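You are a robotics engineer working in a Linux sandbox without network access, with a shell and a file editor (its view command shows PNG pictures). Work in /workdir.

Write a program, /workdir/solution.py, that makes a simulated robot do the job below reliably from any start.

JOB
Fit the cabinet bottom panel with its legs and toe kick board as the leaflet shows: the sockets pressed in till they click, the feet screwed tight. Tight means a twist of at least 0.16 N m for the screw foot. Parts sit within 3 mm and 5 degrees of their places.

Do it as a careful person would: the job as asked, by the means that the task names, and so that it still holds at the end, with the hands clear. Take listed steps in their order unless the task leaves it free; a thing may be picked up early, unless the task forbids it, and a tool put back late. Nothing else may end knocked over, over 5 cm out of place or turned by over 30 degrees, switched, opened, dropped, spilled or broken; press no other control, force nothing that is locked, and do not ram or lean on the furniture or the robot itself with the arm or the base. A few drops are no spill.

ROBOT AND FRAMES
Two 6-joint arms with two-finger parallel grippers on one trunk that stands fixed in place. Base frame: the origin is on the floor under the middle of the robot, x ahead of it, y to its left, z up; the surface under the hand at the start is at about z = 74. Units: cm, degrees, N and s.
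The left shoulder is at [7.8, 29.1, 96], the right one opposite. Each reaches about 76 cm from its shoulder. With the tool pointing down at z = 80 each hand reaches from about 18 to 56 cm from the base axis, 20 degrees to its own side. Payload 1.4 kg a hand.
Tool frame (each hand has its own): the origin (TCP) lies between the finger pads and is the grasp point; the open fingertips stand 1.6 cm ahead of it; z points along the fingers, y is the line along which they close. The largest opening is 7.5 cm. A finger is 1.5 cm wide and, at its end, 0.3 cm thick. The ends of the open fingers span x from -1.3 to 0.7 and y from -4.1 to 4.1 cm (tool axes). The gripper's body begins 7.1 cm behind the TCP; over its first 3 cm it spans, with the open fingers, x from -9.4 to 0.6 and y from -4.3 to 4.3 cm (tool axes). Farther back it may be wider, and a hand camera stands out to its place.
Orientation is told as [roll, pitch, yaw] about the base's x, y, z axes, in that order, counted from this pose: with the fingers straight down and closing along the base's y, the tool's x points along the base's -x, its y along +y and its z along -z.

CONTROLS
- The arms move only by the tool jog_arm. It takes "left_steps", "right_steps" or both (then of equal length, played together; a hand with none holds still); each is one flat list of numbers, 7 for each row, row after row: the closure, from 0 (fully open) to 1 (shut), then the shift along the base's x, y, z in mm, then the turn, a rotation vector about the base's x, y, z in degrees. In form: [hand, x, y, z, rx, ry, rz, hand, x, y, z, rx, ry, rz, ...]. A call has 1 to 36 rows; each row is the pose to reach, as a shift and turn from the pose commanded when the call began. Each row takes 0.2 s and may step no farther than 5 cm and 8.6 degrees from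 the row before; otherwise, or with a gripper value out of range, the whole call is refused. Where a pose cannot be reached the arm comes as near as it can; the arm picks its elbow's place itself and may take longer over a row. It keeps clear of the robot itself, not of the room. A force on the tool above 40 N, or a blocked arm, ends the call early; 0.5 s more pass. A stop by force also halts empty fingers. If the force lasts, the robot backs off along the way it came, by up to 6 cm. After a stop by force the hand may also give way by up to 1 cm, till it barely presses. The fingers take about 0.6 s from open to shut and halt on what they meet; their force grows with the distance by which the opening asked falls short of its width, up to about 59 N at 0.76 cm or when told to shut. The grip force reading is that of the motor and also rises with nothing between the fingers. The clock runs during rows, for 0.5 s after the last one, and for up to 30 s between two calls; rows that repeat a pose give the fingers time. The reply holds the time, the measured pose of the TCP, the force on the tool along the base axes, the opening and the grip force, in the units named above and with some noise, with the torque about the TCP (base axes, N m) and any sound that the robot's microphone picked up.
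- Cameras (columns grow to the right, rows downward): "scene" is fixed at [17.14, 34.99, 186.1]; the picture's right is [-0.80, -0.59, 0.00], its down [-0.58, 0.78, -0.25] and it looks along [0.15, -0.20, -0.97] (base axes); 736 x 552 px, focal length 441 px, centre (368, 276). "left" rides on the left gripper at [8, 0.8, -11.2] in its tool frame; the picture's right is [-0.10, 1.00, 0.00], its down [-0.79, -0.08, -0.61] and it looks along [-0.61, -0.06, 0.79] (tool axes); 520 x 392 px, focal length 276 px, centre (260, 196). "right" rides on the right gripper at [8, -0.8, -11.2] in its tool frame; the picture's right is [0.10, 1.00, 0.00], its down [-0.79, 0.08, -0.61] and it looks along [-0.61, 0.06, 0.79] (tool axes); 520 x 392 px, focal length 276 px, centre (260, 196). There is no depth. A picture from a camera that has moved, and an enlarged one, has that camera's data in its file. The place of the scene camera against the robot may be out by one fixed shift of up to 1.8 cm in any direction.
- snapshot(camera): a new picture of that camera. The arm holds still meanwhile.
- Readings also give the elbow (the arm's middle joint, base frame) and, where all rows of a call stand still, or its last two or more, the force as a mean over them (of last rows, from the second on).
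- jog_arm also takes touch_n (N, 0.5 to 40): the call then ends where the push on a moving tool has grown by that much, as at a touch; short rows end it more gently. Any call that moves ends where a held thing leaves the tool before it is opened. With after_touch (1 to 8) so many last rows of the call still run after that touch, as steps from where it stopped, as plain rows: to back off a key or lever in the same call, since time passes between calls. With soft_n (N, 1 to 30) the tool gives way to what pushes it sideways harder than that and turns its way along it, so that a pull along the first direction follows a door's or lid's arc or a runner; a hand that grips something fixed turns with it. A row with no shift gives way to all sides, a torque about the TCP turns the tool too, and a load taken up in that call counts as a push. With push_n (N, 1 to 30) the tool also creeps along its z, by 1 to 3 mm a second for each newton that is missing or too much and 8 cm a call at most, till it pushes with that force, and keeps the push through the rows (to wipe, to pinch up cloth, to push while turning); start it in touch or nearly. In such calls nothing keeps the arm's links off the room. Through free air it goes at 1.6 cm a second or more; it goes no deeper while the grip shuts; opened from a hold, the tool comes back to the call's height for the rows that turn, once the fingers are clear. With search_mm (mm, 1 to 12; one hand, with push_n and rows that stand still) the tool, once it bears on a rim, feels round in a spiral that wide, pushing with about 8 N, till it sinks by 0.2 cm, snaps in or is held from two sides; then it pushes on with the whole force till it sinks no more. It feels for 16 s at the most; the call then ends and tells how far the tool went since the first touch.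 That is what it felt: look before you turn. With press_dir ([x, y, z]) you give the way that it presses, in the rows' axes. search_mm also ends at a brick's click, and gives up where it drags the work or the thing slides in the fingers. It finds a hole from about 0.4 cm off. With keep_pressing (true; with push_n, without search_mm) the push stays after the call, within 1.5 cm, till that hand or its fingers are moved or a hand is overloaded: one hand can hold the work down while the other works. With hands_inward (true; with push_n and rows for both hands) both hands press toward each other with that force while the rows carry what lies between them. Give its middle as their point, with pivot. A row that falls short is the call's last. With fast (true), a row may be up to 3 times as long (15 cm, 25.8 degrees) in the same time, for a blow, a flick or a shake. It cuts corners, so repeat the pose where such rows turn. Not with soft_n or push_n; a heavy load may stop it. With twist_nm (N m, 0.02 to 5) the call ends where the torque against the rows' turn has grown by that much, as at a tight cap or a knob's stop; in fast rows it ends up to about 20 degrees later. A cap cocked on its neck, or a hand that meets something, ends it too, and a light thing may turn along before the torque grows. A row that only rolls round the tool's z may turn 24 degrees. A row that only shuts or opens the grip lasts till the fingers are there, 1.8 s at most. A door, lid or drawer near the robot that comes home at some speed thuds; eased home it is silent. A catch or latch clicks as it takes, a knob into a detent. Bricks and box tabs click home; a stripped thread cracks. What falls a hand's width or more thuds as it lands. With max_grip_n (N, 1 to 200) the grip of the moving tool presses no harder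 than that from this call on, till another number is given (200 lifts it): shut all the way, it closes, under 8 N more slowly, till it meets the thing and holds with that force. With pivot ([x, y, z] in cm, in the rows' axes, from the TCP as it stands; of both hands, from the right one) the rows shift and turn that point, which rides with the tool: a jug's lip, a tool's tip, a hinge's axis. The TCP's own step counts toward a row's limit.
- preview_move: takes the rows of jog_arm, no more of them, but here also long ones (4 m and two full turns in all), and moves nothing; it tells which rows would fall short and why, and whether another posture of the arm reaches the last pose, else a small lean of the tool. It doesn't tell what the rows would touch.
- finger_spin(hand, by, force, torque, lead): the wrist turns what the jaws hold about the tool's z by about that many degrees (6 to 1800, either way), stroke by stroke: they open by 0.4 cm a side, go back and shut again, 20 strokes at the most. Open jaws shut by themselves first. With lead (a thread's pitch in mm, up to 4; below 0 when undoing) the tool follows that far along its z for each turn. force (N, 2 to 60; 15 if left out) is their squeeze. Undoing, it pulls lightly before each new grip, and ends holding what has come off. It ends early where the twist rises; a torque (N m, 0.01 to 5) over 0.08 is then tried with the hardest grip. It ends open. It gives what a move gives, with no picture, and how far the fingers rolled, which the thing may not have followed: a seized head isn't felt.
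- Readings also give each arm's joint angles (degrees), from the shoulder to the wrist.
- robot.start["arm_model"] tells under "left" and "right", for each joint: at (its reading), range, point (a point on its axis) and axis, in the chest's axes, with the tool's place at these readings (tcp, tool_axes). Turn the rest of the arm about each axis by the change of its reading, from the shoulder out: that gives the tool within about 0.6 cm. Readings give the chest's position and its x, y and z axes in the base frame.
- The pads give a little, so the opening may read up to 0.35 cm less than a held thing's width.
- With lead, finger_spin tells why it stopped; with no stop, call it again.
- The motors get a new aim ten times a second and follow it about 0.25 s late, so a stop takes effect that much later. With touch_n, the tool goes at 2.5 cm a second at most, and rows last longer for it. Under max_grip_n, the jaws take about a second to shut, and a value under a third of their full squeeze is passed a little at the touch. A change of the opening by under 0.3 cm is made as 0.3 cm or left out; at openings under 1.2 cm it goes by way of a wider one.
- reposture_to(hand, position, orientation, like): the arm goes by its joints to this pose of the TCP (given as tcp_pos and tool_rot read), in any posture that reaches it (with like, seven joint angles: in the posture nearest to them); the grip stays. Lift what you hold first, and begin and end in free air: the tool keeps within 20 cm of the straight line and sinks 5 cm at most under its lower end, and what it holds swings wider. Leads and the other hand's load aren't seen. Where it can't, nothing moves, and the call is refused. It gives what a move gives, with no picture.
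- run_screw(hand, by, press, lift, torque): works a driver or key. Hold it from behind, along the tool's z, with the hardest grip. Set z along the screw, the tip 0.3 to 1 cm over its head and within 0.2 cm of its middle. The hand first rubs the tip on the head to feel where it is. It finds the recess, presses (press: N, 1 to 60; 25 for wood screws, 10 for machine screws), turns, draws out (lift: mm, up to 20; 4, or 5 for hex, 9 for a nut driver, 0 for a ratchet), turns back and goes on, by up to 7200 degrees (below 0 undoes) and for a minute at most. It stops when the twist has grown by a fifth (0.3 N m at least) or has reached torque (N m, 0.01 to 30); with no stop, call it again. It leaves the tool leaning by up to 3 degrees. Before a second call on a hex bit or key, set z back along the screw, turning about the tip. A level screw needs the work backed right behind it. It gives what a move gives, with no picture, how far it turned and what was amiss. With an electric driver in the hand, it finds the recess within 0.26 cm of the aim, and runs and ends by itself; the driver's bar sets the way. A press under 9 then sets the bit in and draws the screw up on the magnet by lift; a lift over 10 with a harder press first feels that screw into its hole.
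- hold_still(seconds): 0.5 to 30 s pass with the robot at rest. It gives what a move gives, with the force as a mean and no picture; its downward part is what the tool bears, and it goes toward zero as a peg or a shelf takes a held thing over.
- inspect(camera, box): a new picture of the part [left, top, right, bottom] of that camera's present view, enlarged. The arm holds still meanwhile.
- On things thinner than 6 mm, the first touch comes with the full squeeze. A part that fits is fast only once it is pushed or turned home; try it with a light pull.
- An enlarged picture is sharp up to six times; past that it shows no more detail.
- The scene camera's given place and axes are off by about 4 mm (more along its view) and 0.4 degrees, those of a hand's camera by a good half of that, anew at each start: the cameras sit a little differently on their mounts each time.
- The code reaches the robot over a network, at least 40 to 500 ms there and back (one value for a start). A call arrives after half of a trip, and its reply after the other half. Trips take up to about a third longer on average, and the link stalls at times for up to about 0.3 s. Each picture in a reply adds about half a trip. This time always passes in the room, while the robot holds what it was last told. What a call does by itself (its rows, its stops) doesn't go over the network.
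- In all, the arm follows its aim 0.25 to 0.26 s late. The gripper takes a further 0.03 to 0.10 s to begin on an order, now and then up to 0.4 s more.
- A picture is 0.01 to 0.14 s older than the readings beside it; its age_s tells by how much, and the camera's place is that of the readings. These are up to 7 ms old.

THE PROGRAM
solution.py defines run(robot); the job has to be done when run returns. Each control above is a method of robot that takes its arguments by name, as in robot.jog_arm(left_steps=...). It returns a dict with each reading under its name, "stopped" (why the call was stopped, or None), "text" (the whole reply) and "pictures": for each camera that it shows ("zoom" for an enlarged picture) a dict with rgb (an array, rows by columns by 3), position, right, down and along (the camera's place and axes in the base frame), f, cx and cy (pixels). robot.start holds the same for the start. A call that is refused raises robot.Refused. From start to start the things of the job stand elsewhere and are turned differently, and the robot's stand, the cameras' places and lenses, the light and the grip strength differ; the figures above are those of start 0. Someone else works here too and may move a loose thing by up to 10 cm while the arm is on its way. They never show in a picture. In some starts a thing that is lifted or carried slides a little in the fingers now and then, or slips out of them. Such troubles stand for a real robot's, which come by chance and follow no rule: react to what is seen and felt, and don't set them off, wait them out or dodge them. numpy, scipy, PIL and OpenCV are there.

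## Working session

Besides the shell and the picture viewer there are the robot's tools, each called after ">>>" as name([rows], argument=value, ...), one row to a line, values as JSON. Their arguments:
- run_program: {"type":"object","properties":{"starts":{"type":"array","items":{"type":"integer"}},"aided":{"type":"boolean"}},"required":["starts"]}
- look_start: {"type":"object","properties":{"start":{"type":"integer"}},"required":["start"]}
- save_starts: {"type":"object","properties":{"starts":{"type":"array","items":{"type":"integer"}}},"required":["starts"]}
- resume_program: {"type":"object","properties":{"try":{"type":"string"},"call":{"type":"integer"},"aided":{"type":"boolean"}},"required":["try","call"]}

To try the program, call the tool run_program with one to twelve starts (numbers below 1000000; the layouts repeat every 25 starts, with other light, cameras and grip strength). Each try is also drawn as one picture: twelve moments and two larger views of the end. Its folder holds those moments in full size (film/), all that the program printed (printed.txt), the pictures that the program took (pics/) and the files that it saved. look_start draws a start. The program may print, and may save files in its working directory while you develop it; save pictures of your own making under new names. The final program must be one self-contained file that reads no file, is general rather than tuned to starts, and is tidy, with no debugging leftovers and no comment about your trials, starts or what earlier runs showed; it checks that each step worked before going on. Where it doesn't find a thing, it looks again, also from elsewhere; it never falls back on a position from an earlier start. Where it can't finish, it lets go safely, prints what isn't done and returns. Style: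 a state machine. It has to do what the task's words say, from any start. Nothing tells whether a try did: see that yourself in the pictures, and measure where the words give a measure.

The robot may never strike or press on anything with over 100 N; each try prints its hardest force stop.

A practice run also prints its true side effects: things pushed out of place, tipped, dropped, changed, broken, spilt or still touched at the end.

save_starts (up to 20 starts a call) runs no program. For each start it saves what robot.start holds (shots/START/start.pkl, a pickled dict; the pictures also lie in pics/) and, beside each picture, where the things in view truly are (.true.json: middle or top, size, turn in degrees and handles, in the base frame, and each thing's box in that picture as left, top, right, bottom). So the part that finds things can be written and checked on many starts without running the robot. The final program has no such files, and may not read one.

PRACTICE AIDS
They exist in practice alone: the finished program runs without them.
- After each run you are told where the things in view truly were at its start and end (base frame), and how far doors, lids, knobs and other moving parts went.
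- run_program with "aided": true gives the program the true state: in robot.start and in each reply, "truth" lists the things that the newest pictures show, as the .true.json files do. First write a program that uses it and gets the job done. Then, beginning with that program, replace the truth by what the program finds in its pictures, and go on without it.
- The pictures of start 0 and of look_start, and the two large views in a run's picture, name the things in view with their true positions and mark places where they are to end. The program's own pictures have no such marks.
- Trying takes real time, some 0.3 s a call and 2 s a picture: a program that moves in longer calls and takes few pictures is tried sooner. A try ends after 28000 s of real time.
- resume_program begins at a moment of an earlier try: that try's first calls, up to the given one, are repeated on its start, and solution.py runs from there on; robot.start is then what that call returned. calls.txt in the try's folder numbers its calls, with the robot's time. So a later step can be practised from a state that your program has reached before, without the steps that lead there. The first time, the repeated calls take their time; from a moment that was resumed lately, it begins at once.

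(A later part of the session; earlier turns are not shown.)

```bash
cd /workdir; cat src/68_grip.py; sed -n 1,230p src/70_job.py
```

```text
# ---------------------------------------------------------------- working with a held part

# How a part goes in: how high over its seat it meets the rim, below which height it is in, the force that takes it
# that far, the headings in which it can be dipped in, from where to where it is slid then, and its leading point.
Entry = namedtuple('Entry', 'touch inside force headings slide tip', defaults=(range(0, 360, 30), (-0.35, 0.9), (0, 0, 0)))
ENTRIES = {'socket': Entry(0.9, 0.58, 11), 'leg': Entry(1.6, 1.1, 5, range(45, 360, 90)),
           'clip': Entry(6.0, 5.4, 3, slide=(0.7, -1.2)), 'foot': Entry(1.6, 1.41, 5, slide=(-0.5, 0.9)),
           'board': Entry(1.4, 1.0, 1.5, tip=(0, PIN_Y, 2.75))}
DIP = 9.0
MOST_SAG = np.repeat([0.4, 1.0], 3)
PIN_GAP = 1.28                                          # from a pin to the middle of the eye that it touches
FINE_LEG = Shape('black', LEG.solids, 0.1)


def grips_something(arm, hold):
    return -0.45 < arm.width - hold.width < 0.25


def without_spin(frame, former):
    """The pose with the turn about its own axis that it had before."""
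    return frame @ turn('z', -rotvec(former[:3, :3].T @ frame[:3, :3])[2])


def read_tenon(view, frame, hidden):
    """A standing leg's pose, turned as its square tenon shows."""
    frame, _ = best_match(view, LEG, [frame], 1.5, hidden)
    frame = fit(view, LEG, frame, [1, 1, 0.2, 2, 2, 8], hidden).frame
    return max((fit(view, FINE_LEG, frame @ turn('z', angle), [0.2, 0.2, 0.2, 1, 1, 20], hidden, 0.25, frame[:3, :3])
                for angle in range(0, 90, 15)), key=lambda result: result.support)


class Grip:
    """A part in a hand, and the pose to which it is being worked."""

    def __init__(self, move, part):
        self.arm, self.hold, self.part, self.goal = move.arm, move.hold, part, move.target
        self.entry, self.arm.clicked = ENTRIES[part.kind.name], False
        self.arm.weight, self.arm.balance = part.kind.weight, apply(inv(move.grip), part.kind.shape.middle)
        planned, self.tip, self.phase, self.mishaps = inv(move.grip), pose(self.entry.tip), 0, 0
        self.sag = np.zeros(6)
        self.held = self.trusted = shifted(planned, step_between(planned, inv(self.arm.tool) @ part.frame)[:3] * [1, 0, 1])

    @property
    def frame(self):
        return self.arm.tool @ self.held

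    @property
    def offset(self):
        """Shift and turn from the goal to the part, at its leading point."""
        return step_between(self.goal @ self.tip, self.frame @ self.tip)

    @property
    def load(self):
        return apply(self.held, np.concatenate([shape.points[::8] for shape, _ in self.part.things]))

    @property
    def place(self):
        """The shift from the goal to the part, in the goal's axes."""
        return self.offset[:3] @ self.goal[:3, :3]

    def tool_at(self, offset):
        return nudged(self.goal @ self.tip, offset) @ inv(self.held @ self.tip)

    def tool_for(self, height=0.0):
        return self.tool_at(np.r_[height * UP, 0, 0, 0])

    def tool_by(self, place):
        """The tool pose to ask for, so that the part comes to a place given in the goal's axes."""
        return self.tool_at(np.r_[self.goal[:3, :3] @ place, 0, 0, 0] - self.sag)

    def move_by(self, *places):
        """Takes the part through free air to these places, and learns at each by how much the arm misses it."""
        for place in places:
            self.arm.line(self.tool_by(place))
            miss = self.offset - np.r_[self.goal[:3, :3] @ place, 0, 0, 0]
            self.sag = np.clip(self.sag + 0.4 * miss, -MOST_SAG, MOST_SAG)
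            debug('  by', np.array(place), self.place - place, self.offset[3:])
        self.check()

    def push(self, places, forces, point=None):
        """Takes the part through places while it is pushed with forces at a point of it, all in the goal's axes."""
        point, tools = self.entry.tip if point is None else point, map(self.tool_by, places)
        self.arm.play([self.arm.aim_for(tool, self.goal[:3, :3] @ force, apply(tool @ self.held, point))
                       for tool, force in zip(tools, forces)])
        debug('  push', np.array(places[-1]), np.array(forces[-1]), '->', self.place, self.offset[3:], 'F %.1f' % self.arm.pressing())
        self.check()

    def stand_level(self):
        """Presses the board's lower edge down at its goal's height and takes from that how high and how level it lies in the fingers."""
        for _ in range(4):
            place = self.place * [1, 1, 0]
            self.push([place] * 6, np.outer([0, 1, 2, 3, 4, 4], -UP), np.zeros(3))
            error = step_between(np.eye(4), inv(self.goal) @ self.frame) * [0, 0, 1, 0, 1, 0]
            self.held = self.trusted = inv(self.arm.tool) @ self.goal @ nudged(inv(self.goal) @ self.frame, -error)
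            debug('  level', error)
            if abs(error[2]) < 0.4 and abs(error[4]) < 1.5:
                return
        raise Setback('the board does not stand level')

    def check(self):
        if not grips_something(self.arm, self.hold):
            raise Setback(f'the {self.part.kind.name} is not in the fingers')

    def refit(self, view, world, doubtful=False):
        """Takes from the hand's picture how the part lies in the fingers; a large slide counts only where it shows plainly."""
        tool, kind, guess = self.arm.tool, self.part.kind, self.frame
        hidden = world.hiding(view, kind.shape, guess, self.part)
        tight, loose = (fit(view, kind.shape, guess, spread, hidden, reach, tool[:3, :3], tool @ self.trusted)
                        for spread, reach in (([0.2, 0.15, 0.2, 1, 1, 3], 0.5), ([1, 0.3, 1, 3, 15, 10], 1.3)))
        lead = 0.06 if loose.support > 0.8 or doubtful else 0.25
        slid = loose.support > tight.support + lead + 0.3 * ramp(loose.cover, 0.4, 0.15)
        found = loose if slid else tight
        if found.support > 0.3:
            self.held = inv(tool) @ (found.frame if kind.period else without_spin(found.frame, guess))
            self.trusted = self.held if slid or found.cover > 0.55 else self.trusted
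        debug('  inhand', step_between(guess, self.frame), 'tight %.2f %.2f %.2f' % tight[2:], 'loose %.2f' % loose.support, 'SLID' * bool(slid))
        keep('hand', view, [(kind.shape, self.frame)], hidden)

    def aim(self, offset, force, way=-UP):
        tool = self.tool_at(np.asarray(offset, float))
        return self.arm.aim_for(tool, force * way, (tool @ self.held @ self.tip)[:3, 3])

    def work(self, offsets, forces):
        """Takes the part through these offsets from the goal while it is pressed down with these forces."""
        self.arm.play([self.aim(offset, force) for offset, force in zip(offsets, forces)], joint_step=3.5)
        debug('  work ->', self.offset, 'F %.1f' % self.arm.pressing(), self.arm.width)
        self.check()

    def press(self, height, force, rows=4, place=None):
        """Brings the part upright to a height over the goal and presses it down there; returns the height reached."""
        offset = np.r_[self.offset[:2] if place is None else place, height, 0, 0, 0]
        way = firm_way(self.arm, self.arm.tool, force) if force > 12 else -UP
        self.arm.play(list(np.linspace(self.arm.aim, self.aim(offset, force, way), rows + 1)[1:]))
        debug('  press %.2f %.0f ->' % (height, force), self.offset, 'F %.1f' % self.arm.pressing(), self.arm.width)
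        self.check()
        return self.offset[2]

    def feel_rim(self, place):
        """Rests the part on the rim beside the hole and takes the goal's height from that; False if it is in already."""
        entry = self.entry
        self.work([np.r_[place[:2], entry.touch + up, 0, 0, 0] for up in (0.5, 0.5, 0.5, 0.3, 0, 0, 0, 0, 0)],
                  np.array([0, 0, 0, 0, 0.1, 0.4, 0.7, 1, 1]) * entry.force)
        error = self.offset - np.r_[place[:2], entry.touch, 0, 0, 0]
        if error[2] < -0.7 or error[:3] @ unit(place) < -0.4:
            return False
        self.goal = shifted(self.goal, error[2] * UP)
        self.work([np.r_[place[:2], entry.touch + 0.6, 0, 0, 0]] * 2 + [np.r_[0, 0, entry.touch + 0.6, 0, 0, 0]] * 2, [0] * 4)
        return True

    def swings(self):
        """Whether the part follows a swing to either side; one that is caught in its hole does not."""
        middle, swing, ends = self.offset, np.r_[1.1 * self.goal[:3, 0], 0, 0, 0], []
        for side in (1, -1, 0):
            self.work([middle + side * swing] * 4, [0] * 4)
            ends.append(self.place[0])
        debug('  swing %.2f' % (ends[0] - ends[1]))
        return ends[0] - ends[1] > 1.0

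    def dips(self, obstacles):
        """The directions in which the arm has the reach and the room to dip the part, the best first."""
        arm, ways = self.arm, (self.goal[:3, :3] @ rot_about('z', list(self.entry.headings)))[:, :, 0]
        tools = np.array([self.tool_at(np.r_[self.entry.touch * UP, DIP * np.cross(UP, way)]) for way in ways])
        gaps = clearance(*robot_points(arm.side, tools, self.hold.width), obstacles.supports + obstacles.others)
        outward = ways @ unit(arm.tool[:3, 0] * [-1, -1, 0])
        costs = 4 * ramp(joint_margin(arm.joints_near(tools)), 28, 8) + 4 * ramp(gaps, 0.4, -0.4) - 0.6 * abs(outward) - 0.2 * outward
        debug('  dips', costs)
        return ways[np.argsort(costs)[:(costs < costs.min() + 1.5).sum()]]

    def spiral(self, radii, forces, yaw, count):
        """Rubs the part over the rim in a spiral, from the first radius and force to the second, and ends in the middle.

        The force swells and ebbs on the way, since friction holds the soft arm back.
        """
        angle, height = np.radians(45) * np.arange(count) + self.phase, self.entry.touch - 0.05
        reach, pushes = np.linspace(*radii, count), np.linspace(*forces, count) * (1 + 0.7 * np.sin(1.7 * angle))
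        offsets = np.c_[reach * np.cos(angle), reach * np.sin(angle), np.full(count, height),
                        np.cos(0.6 * angle), np.sin(0.6 * angle), yaw * np.sin(0.77 * angle)]
        self.phase += 2
        self.work([offsets[0], *offsets, *[[0, 0, height, 0, 0, 0]] * 2], [0, *pushes, *[forces[1]] * 2])

    def tilt_in(self, way, yaw):
        """Dips the part's low edge past the rim, slides it up against the far side and rights it there."""
        lean, (start, end) = DIP * np.cross(UP, way), self.entry.slide
        marks = [(start, 0.6, 0, 0, 0), (start, 0.6, 1, 0, 0), (start, 0.4, 1, 0, 0), (start, 0, 1, 0, 1.5),
                 (end / 3, -0.1, 1, yaw, 1.5), (end, -0.1, 1, -yaw, 1.5), (0.8 * end, -0.1, 0.5, yaw, 2.5),
                 (0.55 * end, -0.1, 0, -yaw, 3), (0.1 * end, -0.1, -0.15, 0, 3)]
        marks = np.array([np.r_[along * way + (self.entry.touch + up) * UP, tilt * lean + spin * UP, force]
                          for along, up, tilt, spin, force in marks])
        rows = np.concatenate([marks[:1]] + [np.linspace(a, b, 4)[1:] for a, b in zip(marks, marks[1:])])
        self.work(rows[:, :6], rows[:, 6])

    def take_anew(self):
        """Lets a part that is jammed in its hole right itself between the fingers."""
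        height = self.press(self.offset[2], 0)
        self.arm.work_fingers(self.hold.width + 0.8)
        self.arm.work_fingers(0)
        self.held = self.trusted = inv(self.arm.tool) @ shifted(self.goal, height / 2 * UP)
        self.check()

    def lower(self):
        """Lowers the part where it is till something bears it."""
        for _ in range(25):
            if self.arm.pressing() > 2 or apply(self.frame, self.part.kind.shape.points)[:, 2].min() < TABLE_Z:
                return
            self.arm.line(shifted(self.arm.tool, -1.2 * UP))

    def let_go(self):
        self.arm.weight = 0.0
        self.press(self.offset[2], 0)
        self.part.frame = self.frame
        self.arm.work_fingers(self.hold.width + self.hold.play)
        self.arm.line(backed_off(self.arm.tool))


# ---------------------------------------------------------------- the job

State = Enum('State', 'FIND_PANEL CALIBRATE SURVEY CHOOSE READ_TENON MEASURE_BOARD APPROACH GRASP CARRY SET_DOWN '
                      'LINE_UP ENTER PRESS_HOME VERIFY SCREW COMB HANG TRUE_BOARD VERIFY_BOARD RECOVER FINISH DONE')
STEPS = ([(kind, station) for kind in (SOCKETS, LEGS) for station in range(4)] + [(CLIPS, 2), (CLIPS, 3)]
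         + [(FEET, station) for station in range(4)] + [(BOARDS, 2)])
UNDERNEATH = {'leg': 'socket', 'clip': 'leg', 'foot': 'leg'}
MOST_SETBACKS, MOST_STATES, MOST_SEARCHES, MOST_ENTRIES = 40, 1200, 3, 6
TIGHT_TWIST = 0.4
CLIP_TRUST = 0.75                                       # how much the clips' turn tells of where the board stands


class Job:
    """The state machine: each state is a method that returns the next state."""

    def __init__(self, robot):
        self.robot, self.scene = robot, SceneCamera(robot)
        self.arms = [Arm(robot, 'left'), Arm(robot, 'right')]
        self.world, self.steps, self.calibrated = None, list(STEPS), []
        self.arm, self.part, self.move, self.grip = self.arms[0], None, None, None
        self.searches, self.entries, self.setbacks, self.trouble = 0, 0, 0, ''
        self.lost_at, self.views, self.board_error = None, [], 0.0

    def run(self, state=State.FIND_PANEL):
        for count in itertools.count():
            debug('==', state.name, self.steps[:1] and (self.steps[0][0].name, self.steps[0][1]))
            checkpoint(self, state)
            if state is State.DONE:
                return
            if count == MOST_STATES:
                state = self.give_up('it takes too many tries')
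            try:
                state = getattr(self, state.name.lower())()
            except (Setback, self.robot.Refused) as trouble:
                debug('SETBACK', trouble)
                self.setbacks += 1
                if state is State.FINISH:
                    self.report()
                    return
                state = State.RECOVER if self.setbacks < MOST_SETBACKS else self.give_up(str(trouble))

    def give_up(self, reason):
        self.trouble = reason
        return State.FINISH

    def report(self):
        for kind, station in self.steps:
            print(f'Not done: {kind.name}' + ('' if kind is BOARDS else f' at station {station + 1}'))
        print(f'Gave up: {self.trouble}' if self.steps else 'All parts are fitted.')

    # ---- getting about

    def obstacles(self):
        return self.world.obstacles(self.grip and self.grip.part)

    def park(self, arm):
        if not arm.parked:
            arm.open_to(FULL_OPENING)
            travel(arm, arm.parking, self.obstacles())
            arm.parked = True

    def use(self, arm):
        """One arm works at a time."""
        self.park(self.arms[1 - self.arms.index(arm)])
        self.arm = arm

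    def look_at(self, point, distances=(34, 40), slant=20, bearing=None, across=np.zeros(3)):
        """A hand camera's view of a point, about slant degrees off the vertical; None if neither hand gets there.

        bearing: the side from which to look.  across: a direction that is to lie along the picture's width.
        """
        for arm in sorted(self.calibrated, key=lambda arm: -arm.side * point[1] - 10 * (arm is self.arm)):
            tools = viewpoints(arm, point, distances, self.obstacles(), TABLE_Z + 16)
            if len(tools):
                cameras, joints = tools @ camera_in_tool(arm.side), arm.joints_near(tools)
                rays = cameras[:, :3, 3] - point
                wanted = UP if bearing is None else (rot_about('z', bearing) @ rot_about('y', slant))[:, 2]
                costs = (np.maximum(np.degrees(np.arccos(0.9999 * unit(rays) @ wanted)), slant * (bearing is None)) - norm(rays) / 2
                         + abs(joints - arm.joints).max(1) / 5 + abs(joints[:, 5]) / 8 - 200 * abs(cameras[:, :3, 0] @ across))
                self.use(arm)
                arm.open_to(FULL_OPENING)
                travel(arm, tools[costs.argmin()], self.obstacles())
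                return arm.look()
        return None

    def scene_view(self, point):
        """The scene camera's enlarged view round a point, with the arms marked as hiding things."""
        view = self.scene.zoom(point, 44)
        for arm in self.arms:
            arm.mark_in(view)
        return view

    def fit_panel(self, view, loosely=False):
        """The panel in a view, close to where it is taken to lie."""
        things = self.world.things(self.grip and self.grip.part) + ([(self.part.kind.shape, self.grip.frame)] if self.grip else [])
        spread, reach = ([1, 1, 0.2, 0.25, 0.25, 3], 1.2) if loosely else ([0.3, 0.3, 0.2, 0.25, 0.25, 0.5], 0.7)
        found = fit(view, PANEL, self.world.panel, spread, view.mask(things, 3), reach)
        debug('  panel', step_between(self.world.panel, found.frame), '%.2f %.2f %.2f' % found[2:], 'WIDE' * loosely)
        keep('panel', view, [(PANEL, found.frame)], view.mask(things, 3))
        return found

    def relocate_panel(self, view):
        """Takes the panel to lie where this view and the scene camera's show it best."""
        world, last = self.world, self.world.panel
        views, places, merits = [view, self.scene_view(last[:3, 3])], [last], []
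        for each in views:
            world.place_panel(best_match(each, PANEL, turned(PANEL, last, range(-24, 25, 3)), 12, each.hidden)[0])
            places.append(self.fit_panel(each, loosely=True).frame)
        for place in places:
            world.place_panel(place)
            merits.append(sum(found.support * ramp(found.cover, 0, 0.15) for found in map(self.fit_panel, views)) + 0.25 * (place is last))
        world.place_panel(places[np.argmax(merits)])
        debug('  RELOCATED', step_between(last, world.panel), np.array(merits))

    def see_panel(self, view):
        """The panel's pose as this view has it, or None; the world follows if it has moved."""
        found = self.fit_panel(view)
        if found.support < 0.6 and found.cover > 0.07:
            self.relocate_panel(view)
            found = self.fit_panel(view)
        if found.support < 0.35:
            return None
        if found.cover > 0.07:
            self.world.place_panel(found.frame)
        return found.frame

    def see_board(self, view, guess):
        """The board's pose near its seat, as this view has it against the panel; None if it doesn't show."""
        if self.see_panel(view) is None:
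            return None
        hidden = self.world.hiding(view, BOARD, guess, self.part)
        start, _ = best_match(view, BOARD, [guess @ pose([along, 0, 0]) for along in sorted(np.arange(-9, 9.1, 0.5), key=abs)], 0.7, hidden)
        found = fit(view, BOARD, start, [1, 0.5, 0.03, 0.2, 0.2, 1.5], hidden, 0.7, guess[:3, :3])
        debug('  board', step_between(guess, found.frame), '%.2f %.2f %.2f' % found[2:], step_between(self.world.seats(BOARDS, 2)[0], found.frame), truth_all(self))
        keep('board', view, [(BOARD, found.frame), (PANEL, self.world.panel)], hidden)
        return found.frame @ pose([-self.board_error, 0, 0]) if shows_there(found, BOARDS) and found.support > 0.5 else None

    def clip_turn(self, view, clip, station):
        """By how much the clip at a station is turned off the front."""
        seat, angles = self.world.seats(CLIPS, station)[0], np.arange(-60, 61, 3)
        hidden = self.world.hiding(view, CLIP, seat, clip)
        scores = [match(view, CLIP, seat @ turn('z', angle), 0, hidden)[0] - abs(angle) / 2000 for angle in angles]
        found = fit(view, CLIP, seat @ turn('z', angles[np.argmax(scores)]), [0.1, 0.1, 0.05, 0.2, 0.2, 3], hidden, 0.3)
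        keep('turn', view, [(CLIP, found.frame)], hidden)
        debug('  turn', angles[np.argmax(scores)], '%.1f' % wrapped(yaw_of(found.frame) - yaw_of(seat)), '%.2f %.2f' % (max(scores), max(scores) - scores[20]))
        return wrapped(yaw_of(found.frame) - yaw_of(seat))

    def lose(self, part, view=None):
        if part in self.world.loose:
            self.world.loose.remove(part)
        self.world.missed.append(part)
        self.setbacks += 1
        if self.setbacks >= MOST_SETBACKS:
            return self.give_up(f'the {part.kind.name} is lost')
        self.lost_at, self.views = part.middle, [view] if view else []
        return State.SURVEY

    # ---- finding out where things are

    def find_panel(self):
        for attempt in range(4):
            for arm in self.arms:
                arm.reposture(joints_for(arm.side, turn('z', 8 * attempt * arm.side) @ arm.parking))
                arm.parked = True
            panel = self.scene.find_panel()
            if panel is not None:
                self.world = World(panel)
                return State.CALIBRATE
        return self.give_up('the panel is not to be seen')

    def calibrate(self):
        for arm in self.arms:
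            if arm not in self.calibrated:
                self.use(arm)
                if not calibrate(arm, self.world.panel, self.obstacles()):
                    self.world = None
                    raise Setback(f'the {arm.name} camera does not find the panel')
                self.calibrated.append(arm)
        return State.SURVEY

    def survey(self):
        """Looks over the table till all things are found, beginning where the last one was lost."""
        world, first = self.world, self.world.fixtures[1][0] is UNSEEN
        points = [world.panel[:3, 3] + [x, side * y, 0] for side in (-1, 1) for x, y in ((-12, 17), (12, 17), (12, 41), (-12, 41))]
        views, self.views = self.views, []
        if first:
            views = [view for view in map(self.look_at, points) if view]
            for arm in self.arms:
                self.park(arm)
            views.append(self.scene.look())
            world.find_table(views)
            world.find_leaflet(views[-1])
            world.update(views)
        start = world.panel[:3, 3] if self.lost_at is None else self.lost_at
        points += [start] * 2 + [world.panel[:3, 3] + [x, y, 0] for x, y in ((-18, 0), (17, 0), (0, 28), (0, -28), (0, 54), (0, -54))]
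        for count, point in enumerate(sorted(points, key=lambda point: norm(point - start))):
            if not any(world.missing(kind) for kind, _ in self.steps):
                break
            view = self.look_at(point, (26, 32), 25 + 8 * self.searches, 100 * self.searches + 180 * count + 90)
            if view:
                views = views[-5:] + [view]
                self.see_panel(view)
                if len(views) > 1:
                    world.update(views)
        self.searches = self.searches + 1 if any(world.missing(kind) for kind, _ in self.steps) else 0
        self.lost_at = None
        if first:
            world.racks = [(RACK, upright(part.frame, TABLE_Z)) for part in world.parts(BOARDS)]
        show_world(self, views)
        return State.CHOOSE

    def read_tenon(self):
        """Finds how a standing leg's tenon is turned, from its holder or from the side."""
        part, world = self.part, self.world
        if part.sunk and world.parts(HOLDERS[0]):
            part.frame = upright(pose(part.frame[:3, 3], world.parts(HOLDERS[0])[0].frame[:3, :3]), part.frame[2, 3])
            part.examined = True
            return State.CHOOSE
        point, choices, others = apply(part.frame, [0, 0, 1.5]), [], world.things(part) + world.supports()
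        sights = apply(part.frame, [[x, y, 0.3] for x, y in rectangle(1.8, 1.8)] + [[0, 0, 5]])
        for arm in self.arms:
            tools = viewpoints(arm, point, (20, 25, 30, 36), self.obstacles(), TABLE_Z + 9)
            for tool, eye in zip(tools, (tools @ camera_in_tool(arm.side))[:, :3, 3]):
                slant = np.degrees(np.arccos(unit(eye - point)[2]))
                blocked = np.any([shape.blocks(apply(inv(at), eye), apply(inv(at), sights), norm(sights - eye) - 0.5) for shape, at in others], 0)
                choices.append((max(52 - slant, 0) + abs(arm.joints_near(tool) - arm.joints).max() / 10 + norm(eye - point) / 5 + 25 * blocked.sum()
                                + 8 * (arm is not self.move.arm) + 20 * sum(norm(eye - tried) < 12 for tried in part.read_from), arm, tool, eye))
        if not choices:
```

```bash
cd /workdir; sed -n 230,520p src/70_job.py
```

```text
        if not choices:
            part.out_of_sight = True
            return State.CHOOSE
        _, arm, tool, eye = min(choices, key=lambda choice: choice[0])
        self.use(arm)
        arm.open_to(FULL_OPENING)
        travel(arm, tool, self.obstacles())
        view = arm.zoom(arm.look(), part.middle, 11)
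        found = read_tenon(view, part.frame, world.hiding(view, LEG, part.frame, part))
        debug('  tenon', step_between(part.frame, found.frame), yaw_of(found.frame), '%.2f %.2f %.2f' % found[2:], truth_of(self, part))
        keep('tenon', view, [(LEG, found.frame)])
        if found.score >= 0.35:
            part.frame = upright(found.frame, part.frame[2, 3]) if lean_of(found.frame) < 4 else found.frame
        elif not part.confirmed:
            return self.lose(part, view)
        part.read_from.append(eye)
        part.examined = found.support > 0.6 or len(part.read_from) > 2
        return State.CHOOSE

    def measure_board(self):
        """Finds the board's ends and how it lies from above, and if need be from both sides where its brackets are."""
        part, world, former, tries = self.part, self.world, self.part.frame, len(self.part.read_from)
        side = (22, yaw_of(former) + 180 * tries - 90, former[:3, 0] / 4) if tries else (0, None, former[:3, 0])
        view = self.look_at(part.middle + 4 * UP, (28, 33, 38), *side) or self.scene_view(part.middle)
        fits = []
        for frames, _ in world.rests(BOARDS, np.r_[part.middle[:2], apply(former, BOARD.corners)[:, 2].min()], yaw_of(former)):
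            hidden = world.hiding(view, BOARD, frames[3], part)
            guess, _ = best_match(view, BOARD, frames, 6, hidden)
            fits.append(fit_fallen(view, guess, hidden) if fits else fit(view, BOARD, guess, [1, 1, 0.5, 0.2, 0.2, 8], hidden, 0.8))
        found = max(fits, key=lambda result: result.support + result.score + 0.2 * (result is fits[0]))
        debug('  measure', step_between(part.frame, found.frame), '%.2f %.2f %.2f' % found[2:], apply(found.frame, BOARD.middle), ['%.0f %.2f %.2f' % (lean_of(f.frame), f.support, f.score) for f in fits], truth_of(self, part))
        keep('measure', view, [(BOARD, found.frame)], hidden)
        if not (shows_there(found, BOARDS) or part.confirmed or tries):
            return self.lose(part, view)
        if shows_there(found, BOARDS) and (found.cover > part.cover or not tries):
            part.frame = upright(found.frame, max(found.frame[2, 3], TABLE_Z)) if lean_of(found.frame) < 8 else found.frame
            part.cover = found.cover
        part.read_from.append(view)
        part.frame, plain = world.facing(part.read_from, part, former)
        debug('  yaw %.1f lean %.1f yz %.2f' % (yaw_of(part.frame), lean_of(part.frame), part.frame[2, 1]))
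        keep('facing', view, part.things)
        part.examined = ((plain > 0.5 or part.face_down) and part.cover > 0.85) or tries > 1
        return State.CHOOSE

    # ---- moving a part

    def choose(self):
        """Decides which part is moved next, with which hand, and where to."""
        if not self.steps:
            return State.FINISH
        world, (kind, station) = self.world, self.steps[0]
        if (kind.name, station) in world.fitted:
            self.part = world.fitted[kind.name, station]
            return State.SCREW
        if not world.parts(kind):
            return State.SURVEY if self.searches < MOST_SEARCHES else self.give_up(f'no {kind.name} is to be found')
        parts, seats = [part for part in world.parts(kind) if part.seated] or world.parts(kind), world.seats(kind, station)
        if kind is BOARDS and not parts[0].examined:
            self.part = parts[0]
            return State.MEASURE_BOARD
        if parts[0].face_down:
            choice = world.best_lift(self.arms, parts[0], seats)
        else:
            choice = (kind is LEGS and self.rescue()) or world.best_move(self.arms, parts, seats)
        choice = choice or self.clear_way(world.parts(kind))
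        if not choice:
            self.searches, world.lumps, world.racks = self.searches + 1, world.lumps + world.racks, []
            if self.searches > MOST_SEARCHES:
                return self.give_up(f'no {kind.name} can be reached')
            return [self.lose(part) for part in world.parts(kind)][0]
        self.part, self.move = choice
        debug('  move', self.part.kind.name, self.part.middle, 'lean %.0f' % lean_of(self.part.frame), self.part.sunk, self.move.arm.name, self.move.hold[:4], 'tilt %.0f cost %.1f' % (lean_of(self.part.frame @ self.move.grip @ turn('x', 180)), self.move.cost), self.move.final, self.move.target[:3, 3])
        if self.move.final and kind is LEGS and not self.part.examined:
            return State.READ_TENON
        return State.MEASURE_BOARD if self.part.kind is BOARDS and not self.part.examined else State.APPROACH

    def rescue(self):
        """A part that has to be brought forward before the legs stand in the way, and its move."""
        for part in self.world.loose:
            if part.kind.holds and not part.handy:
                part.handy = part.set_downs > 1 or not self.world.endangered(self.arms, part)
                move = not part.handy and self.world.aside(self.arms, part, self.world.obstacles(part))
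                if move:
                    return part, move
        return None

    def clear_way(self, wanted):
        """A thing that lies close to one of the wanted parts, and the move that takes it aside."""
        def gap(other):
            return min(norm(apply(other.frame, other.kind.shape.points) - part.middle).min() for part in wanted if part is not other)

        others = [other for other in self.world.loose if other.kind.holds and [other] != wanted and other.set_downs < 3]
        for other in sorted(others, key=gap):
            move = gap(other) < 14 and self.world.aside(self.arms, other, self.world.obstacles(other))
            if move:
                return other, move
        return None

    def approach(self):
        """Brings the hand before the part and makes sure that it still lies there."""
        part, move, world = self.part, self.move, self.world
        self.use(move.arm)
        move.arm.open_to(move.hold.width + move.hold.play)
        travel(move.arm, backed_off(part.frame @ move.grip), self.obstacles())
        if part.face_down:
            part.examined, part.read_from = False, []
            return State.GRASP
        view, before = move.arm.look(), part.frame
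        hidden = world.hiding(view, part.shape, part.frame, part)
        guess, _ = best_match(view, part.shape, [before], 1.5, hidden)
        if part.fallen:
            found = fit(view, BOARD, before, [0.2, 0.2, 0.1, 0.5, 0.5, 0.5], hidden, 0.6)
        elif part.kind is BOARDS:
            guess = before @ pose([0, (inv(before) @ guess)[1, 3], 0])
            found = fit(view, BOARD, guess, [0.1, 1, 0.02, 0.5, 0.1, 4], hidden, 0.5, before[:3, :3])
        else:
            found = fit(view, part.shape, guess, ON_TABLE if lean_of(guess) % 170 < 3 else LYING, hidden)
        found = found._replace(frame=found.frame if part.kind.period else without_spin(found.frame, before))
        moved = step_between(before, found.frame)
        debug('  seen', moved, '%.2f %.2f %.2f' % found[2:], truth_of(self, part))
        keep('pick', view, [(part.shape, found.frame)], hidden)
        if found.cover > 0.2 and not shows_there(found, part.kind):
            return State.GRASP if part.confirmed else self.lose(part, view)
        part.frame = found.frame
        if norm(part.middle - apply(before, part.kind.shape.middle)) > 1.2 or norm(moved[3:]) > (3 if part.kind is BOARDS else 12):
            part.examined, part.read_from = False, []
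            return State.CHOOSE
        return State.GRASP

    def grasp(self):
        part, move, arm = self.part, self.move, self.arm
        tool, seated, part.seated = part.frame @ move.grip, part.seated, False
        arm.line(backed_off(tool, 0.5), tool)
        miss = step_between(tool, arm.tool)
        if norm(miss[:3]) < 0.8:
            arm.work_fingers(0)
        debug('  grasp', miss, arm.width, step_between(tool, arm.tool))
        if norm(miss[:3]) >= 0.8 or not grips_something(arm, move.hold):
            raise Setback(f'the fingers missed the {part.kind.name}')
        self.grip, self.entries = Grip(move, part), 0
        if seated and move.final and abs(self.grip.offset[5]) < 45:
            return State.TRUE_BOARD if part.kind is BOARDS else State.PRESS_HOME
        if move.hold.pad == PAST_TIPS:
            arm.line(self.grip.tool_for())
            return State.SET_DOWN
        arm.line(shifted(tool, LIFT * UP))
        self.grip.check()
        debug('  lifted', step_between(shifted(tool, LIFT * UP), arm.tool), 'F %.1f' % arm.pressing())
        if arm.pressing() < -3:
            raise Setback(f'the {part.kind.name} does not come free')
        part.sunk = False
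        if part.kind is not BOARDS:
            self.grip.refit(arm.look(), self.world)
        return State.COMB if part.kind is BOARDS and move.final and norm(self.grip.place[:2]) < 3 else State.CARRY

    def redirect(self, direct):
        """Gives the held part a new goal: its seat (if direct), a stop, or else the place that it came from."""
        grip, part, world, (kind, station) = self.grip, self.part, self.world, self.steps[0]
        held = self.move._replace(grip=inv(grip.held))
        if part.kind is kind:
            _, move = world.best_move(self.arms, [part], world.seats(kind, station), held, direct) or (part, None)
        else:
            move = world.aside(self.arms, part, world.obstacles(part), held)
        self.move = move or held._replace(target=part.frame, final=False)
        grip.goal = self.move.target
        debug('  replanned', self.move.final, grip.goal[:3, 3])

    def carry(self):
        """Takes the part over its goal, or to a stop if it has slid so that the hand can't work there."""
        grip, arm = self.grip, self.grip.arm
        rise = self.part.kind.rise if self.move.final else LIFT
        tools, slid = grip.tool_for()[None], step_between(self.move.grip, inv(grip.held))
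        if (norm(slid[:3]) > 0.7 or norm(slid[3:]) > 8) and np.isinf(
                posture_costs(arm, tools, rise) + crowding_costs(arm, tools, [grip.hold], rise, self.obstacles())):
            self.redirect(direct=not self.part.failures)
            rise = self.part.kind.rise if self.move.final else LIFT
        tools = [shifted(grip.tool_by([self.part.kind.sweep * self.move.final, 0, 0]), (rise + more) * UP) for more in (2, 1.3, 0.6, 0)]
        tool = next((tool for tool in tools if joint_margin(arm.joints_near(tool)) > 12), tools[-1])
        travel(arm, tool, self.obstacles(), grip.load)
        grip.check()
        debug('  arrived', step_between(tool, arm.tool), arm.joints)
        if not self.move.final:
            return State.SET_DOWN
        return State.COMB if self.part.kind is BOARDS else State.LINE_UP

    def set_down(self):
        grip, part, world = self.grip, self.part, self.world
        if part.kind is BOARDS and lean_of(grip.goal) < 8:
            grip.move_by([0, 0, 2], [0, 0, 0.6])
            grip.stand_level()
        elif grip.hold.pad != PAST_TIPS:
            if part.kind is not BOARDS:
                grip.refit(grip.arm.look(), world)
            grip.arm.line(grip.tool_for(0.7))
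            if grip.press(-0.1, 2, 5, (0, 0)) > 0.5 and len(world.lumps) < 5 and grip.goal is not part.frame:
                world.lumps.append((LUMP, pose(apply(grip.goal, part.kind.shape.middle) * [1, 1, 0] + TABLE_Z * UP)))
                grip.arm.line(shifted(grip.arm.tool, LIFT * UP))
                self.redirect(direct=False)
                return State.CARRY
        grip.let_go()
        self.grip = None
        part.frame, part.sunk, part.shunned = grip.goal, False, []
        part.examined, part.read_from, part.out_of_sight = part.kind is BOARDS and not world.may_have_fallen(BOARDS), [], False
        part.set_downs += 1
        view = self.arm.look()
        score, _ = world.evidence([view], part.shape, part.frame, part)
        debug('  put %.2f' % score, part.middle, truth_of(self, part))
        keep('put', view, [(part.shape, part.frame)])
        return State.CHOOSE if score > 0.5 or part.kind is BOARDS else self.lose(part, view)

    # ---- fitting a part

    def line_up(self):
        """Holds the part just over its seat, as a camera sees both."""
        grip, world, (kind, station) = self.grip, self.world, self.steps[0]
        seat, hover = inv(world.panel) @ self.move.target, grip.entry.touch + 0.6
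        under = world.fitted.get((UNDERNEATH.get(kind.name), station))
        grip.arm.settle()
        for look in range(3):
            view = grip.arm.look()
            grip.refit(view, world, doubtful=self.entries > 0)
            panel = self.see_panel(view)
            if panel is None and self.see_panel(self.scene_view(world.panel[:3, 3])) is None:
                raise Setback('the panel is not to be seen')
            grip.goal = (world.panel if panel is None else panel) @ seat
            self.move = self.move._replace(target=world.panel @ seat)
            if under:
                grip.goal = shifted(grip.goal, self.mouth_shift(view, under, grip.goal))
            off = grip.offset - np.r_[hover * UP, 0, 0, 0]
            debug('  off', off, truth_of(self, grip.part, grip.frame))
            if look and norm(off[:3]) < 0.5 and norm(off[3:]) < 3:
                break
            if norm(off[:2]) > max(off[2], 1.5):
                grip.arm.line(shifted(grip.arm.tool, 1.5 * UP))
                return State.CARRY
            grip.arm.line(*[grip.tool_for(hover + up) for up in (0.6 * off[2], 0)[int(off[2] < 1):]])
            grip.check()
        return State.ENTER

    def mouth_shift(self, view, under, goal):
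        """How far the top of the socket or leg that takes the held part lies beside the goal's axis."""
        shape = under.shape
        guess = pose(goal[:3, 3] + (under.frame[2, 3] - self.move.target[2, 3]) * UP, under.frame[:3, :3])
        things = [thing for thing in self.world.things(under) if thing[0].colour == 'black' and norm(thing[1][:2, 3] - guess[:2, 3]) > 2]
        hidden = view.mask(things + [(self.part.kind.shape, self.grip.frame)], 3)
        found = fit(view, shape, guess, [0.15, 0.15, 0.03, 1.5, 1.5, 0.2] if under.kind is LEGS else [0.15, 0.15, 0.03, 0.2, 0.2, 1], hidden, 0.4)
        shift = (apply(found.frame, shape.corners.max(0) * UP) - goal[:3, 3]) * [1, 1, 0]
        debug('  mouth', shift, step_between(guess, found.frame), '%.2f %.2f %.2f' % found[2:])
        keep('mouth', view, [(shape, found.frame), (self.part.kind.shape, self.grip.frame)], hidden)
        return shift if found.support > 0.4 else np.zeros(3)

    def enter(self):
        """Feels the part into its hole, in another manner at each try."""
        grip, kind, entry, tries = self.grip, self.part.kind, self.grip.entry, self.entries
        yaw = {'socket': 2 + tries / 2, 'leg': 6 + tries}.get(kind.name, 0)
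        ways = grip.dips(self.obstacles())
        way = ways[tries // 2 % len(ways)]
        if kind is not FEET or grip.feel_rim(-1.25 * way):
            if tries >= MOST_ENTRIES:
                raise Setback(f'the {kind.name} does not go in')
            if tries % 2:
                grip.spiral((0.9 + 0.06 * tries, 0.3), (1, 2), yaw, 33)
            elif kind is SOCKETS or (kind is FEET and not tries):
                grip.spiral((0.15 + 0.08 * tries, 0.6), (0, 3), yaw, 24)
            else:
                grip.tilt_in(way, yaw)
                if grip.offset[2] > entry.inside:
                    grip.spiral((0.6, 0.3), (2, 2), yaw, 14)
        if norm(grip.offset[:2]) < 1.0:
            grip.press(max(grip.offset[2] - 0.3, entry.touch - 1), entry.force, place=(0, 0) if kind is FEET else None)
        inside = grip.offset[2] < entry.inside and norm(grip.offset[:2]) < 0.9 and (kind is not FEET or grip.offset[2] > 0.6)
        debug('  ENTRY', kind.name, tries, '%.2f' % grip.offset[2], 'IN' if inside else 'OUT', grip.arm.clicked)
        return State.PRESS_HOME if inside or (kind is SOCKETS and (tries or grip.arm.clicked)) else self.draw_back()

    def draw_back(self):
        """Lifts the part off its hole for another try, unless it proves to be caught in there."""
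        grip, part = self.grip, self.part
        height = grip.press(grip.entry.touch + (0.8 if part.kind is FEET else 1.3), 0, 8)
        if part.kind is FEET and not grip.swings():
            grip.press(height - 0.8, grip.entry.force)
            return self.leave()
        if part.kind is SOCKETS and (grip.arm.clicked or height < grip.entry.touch - 0.2):
            return self.leave(pressed=grip.arm.clicked or part.failures > 1)
        self.entries += 1
        if self.entries > MOST_ENTRIES + 1:
            raise Setback(f'the {part.kind.name} does not go home')
        return State.LINE_UP

    def leave(self, pressed=True):
        """Lets go of a part in its hole; one that is not pressed home yet is taken anew."""
        part = self.part
```

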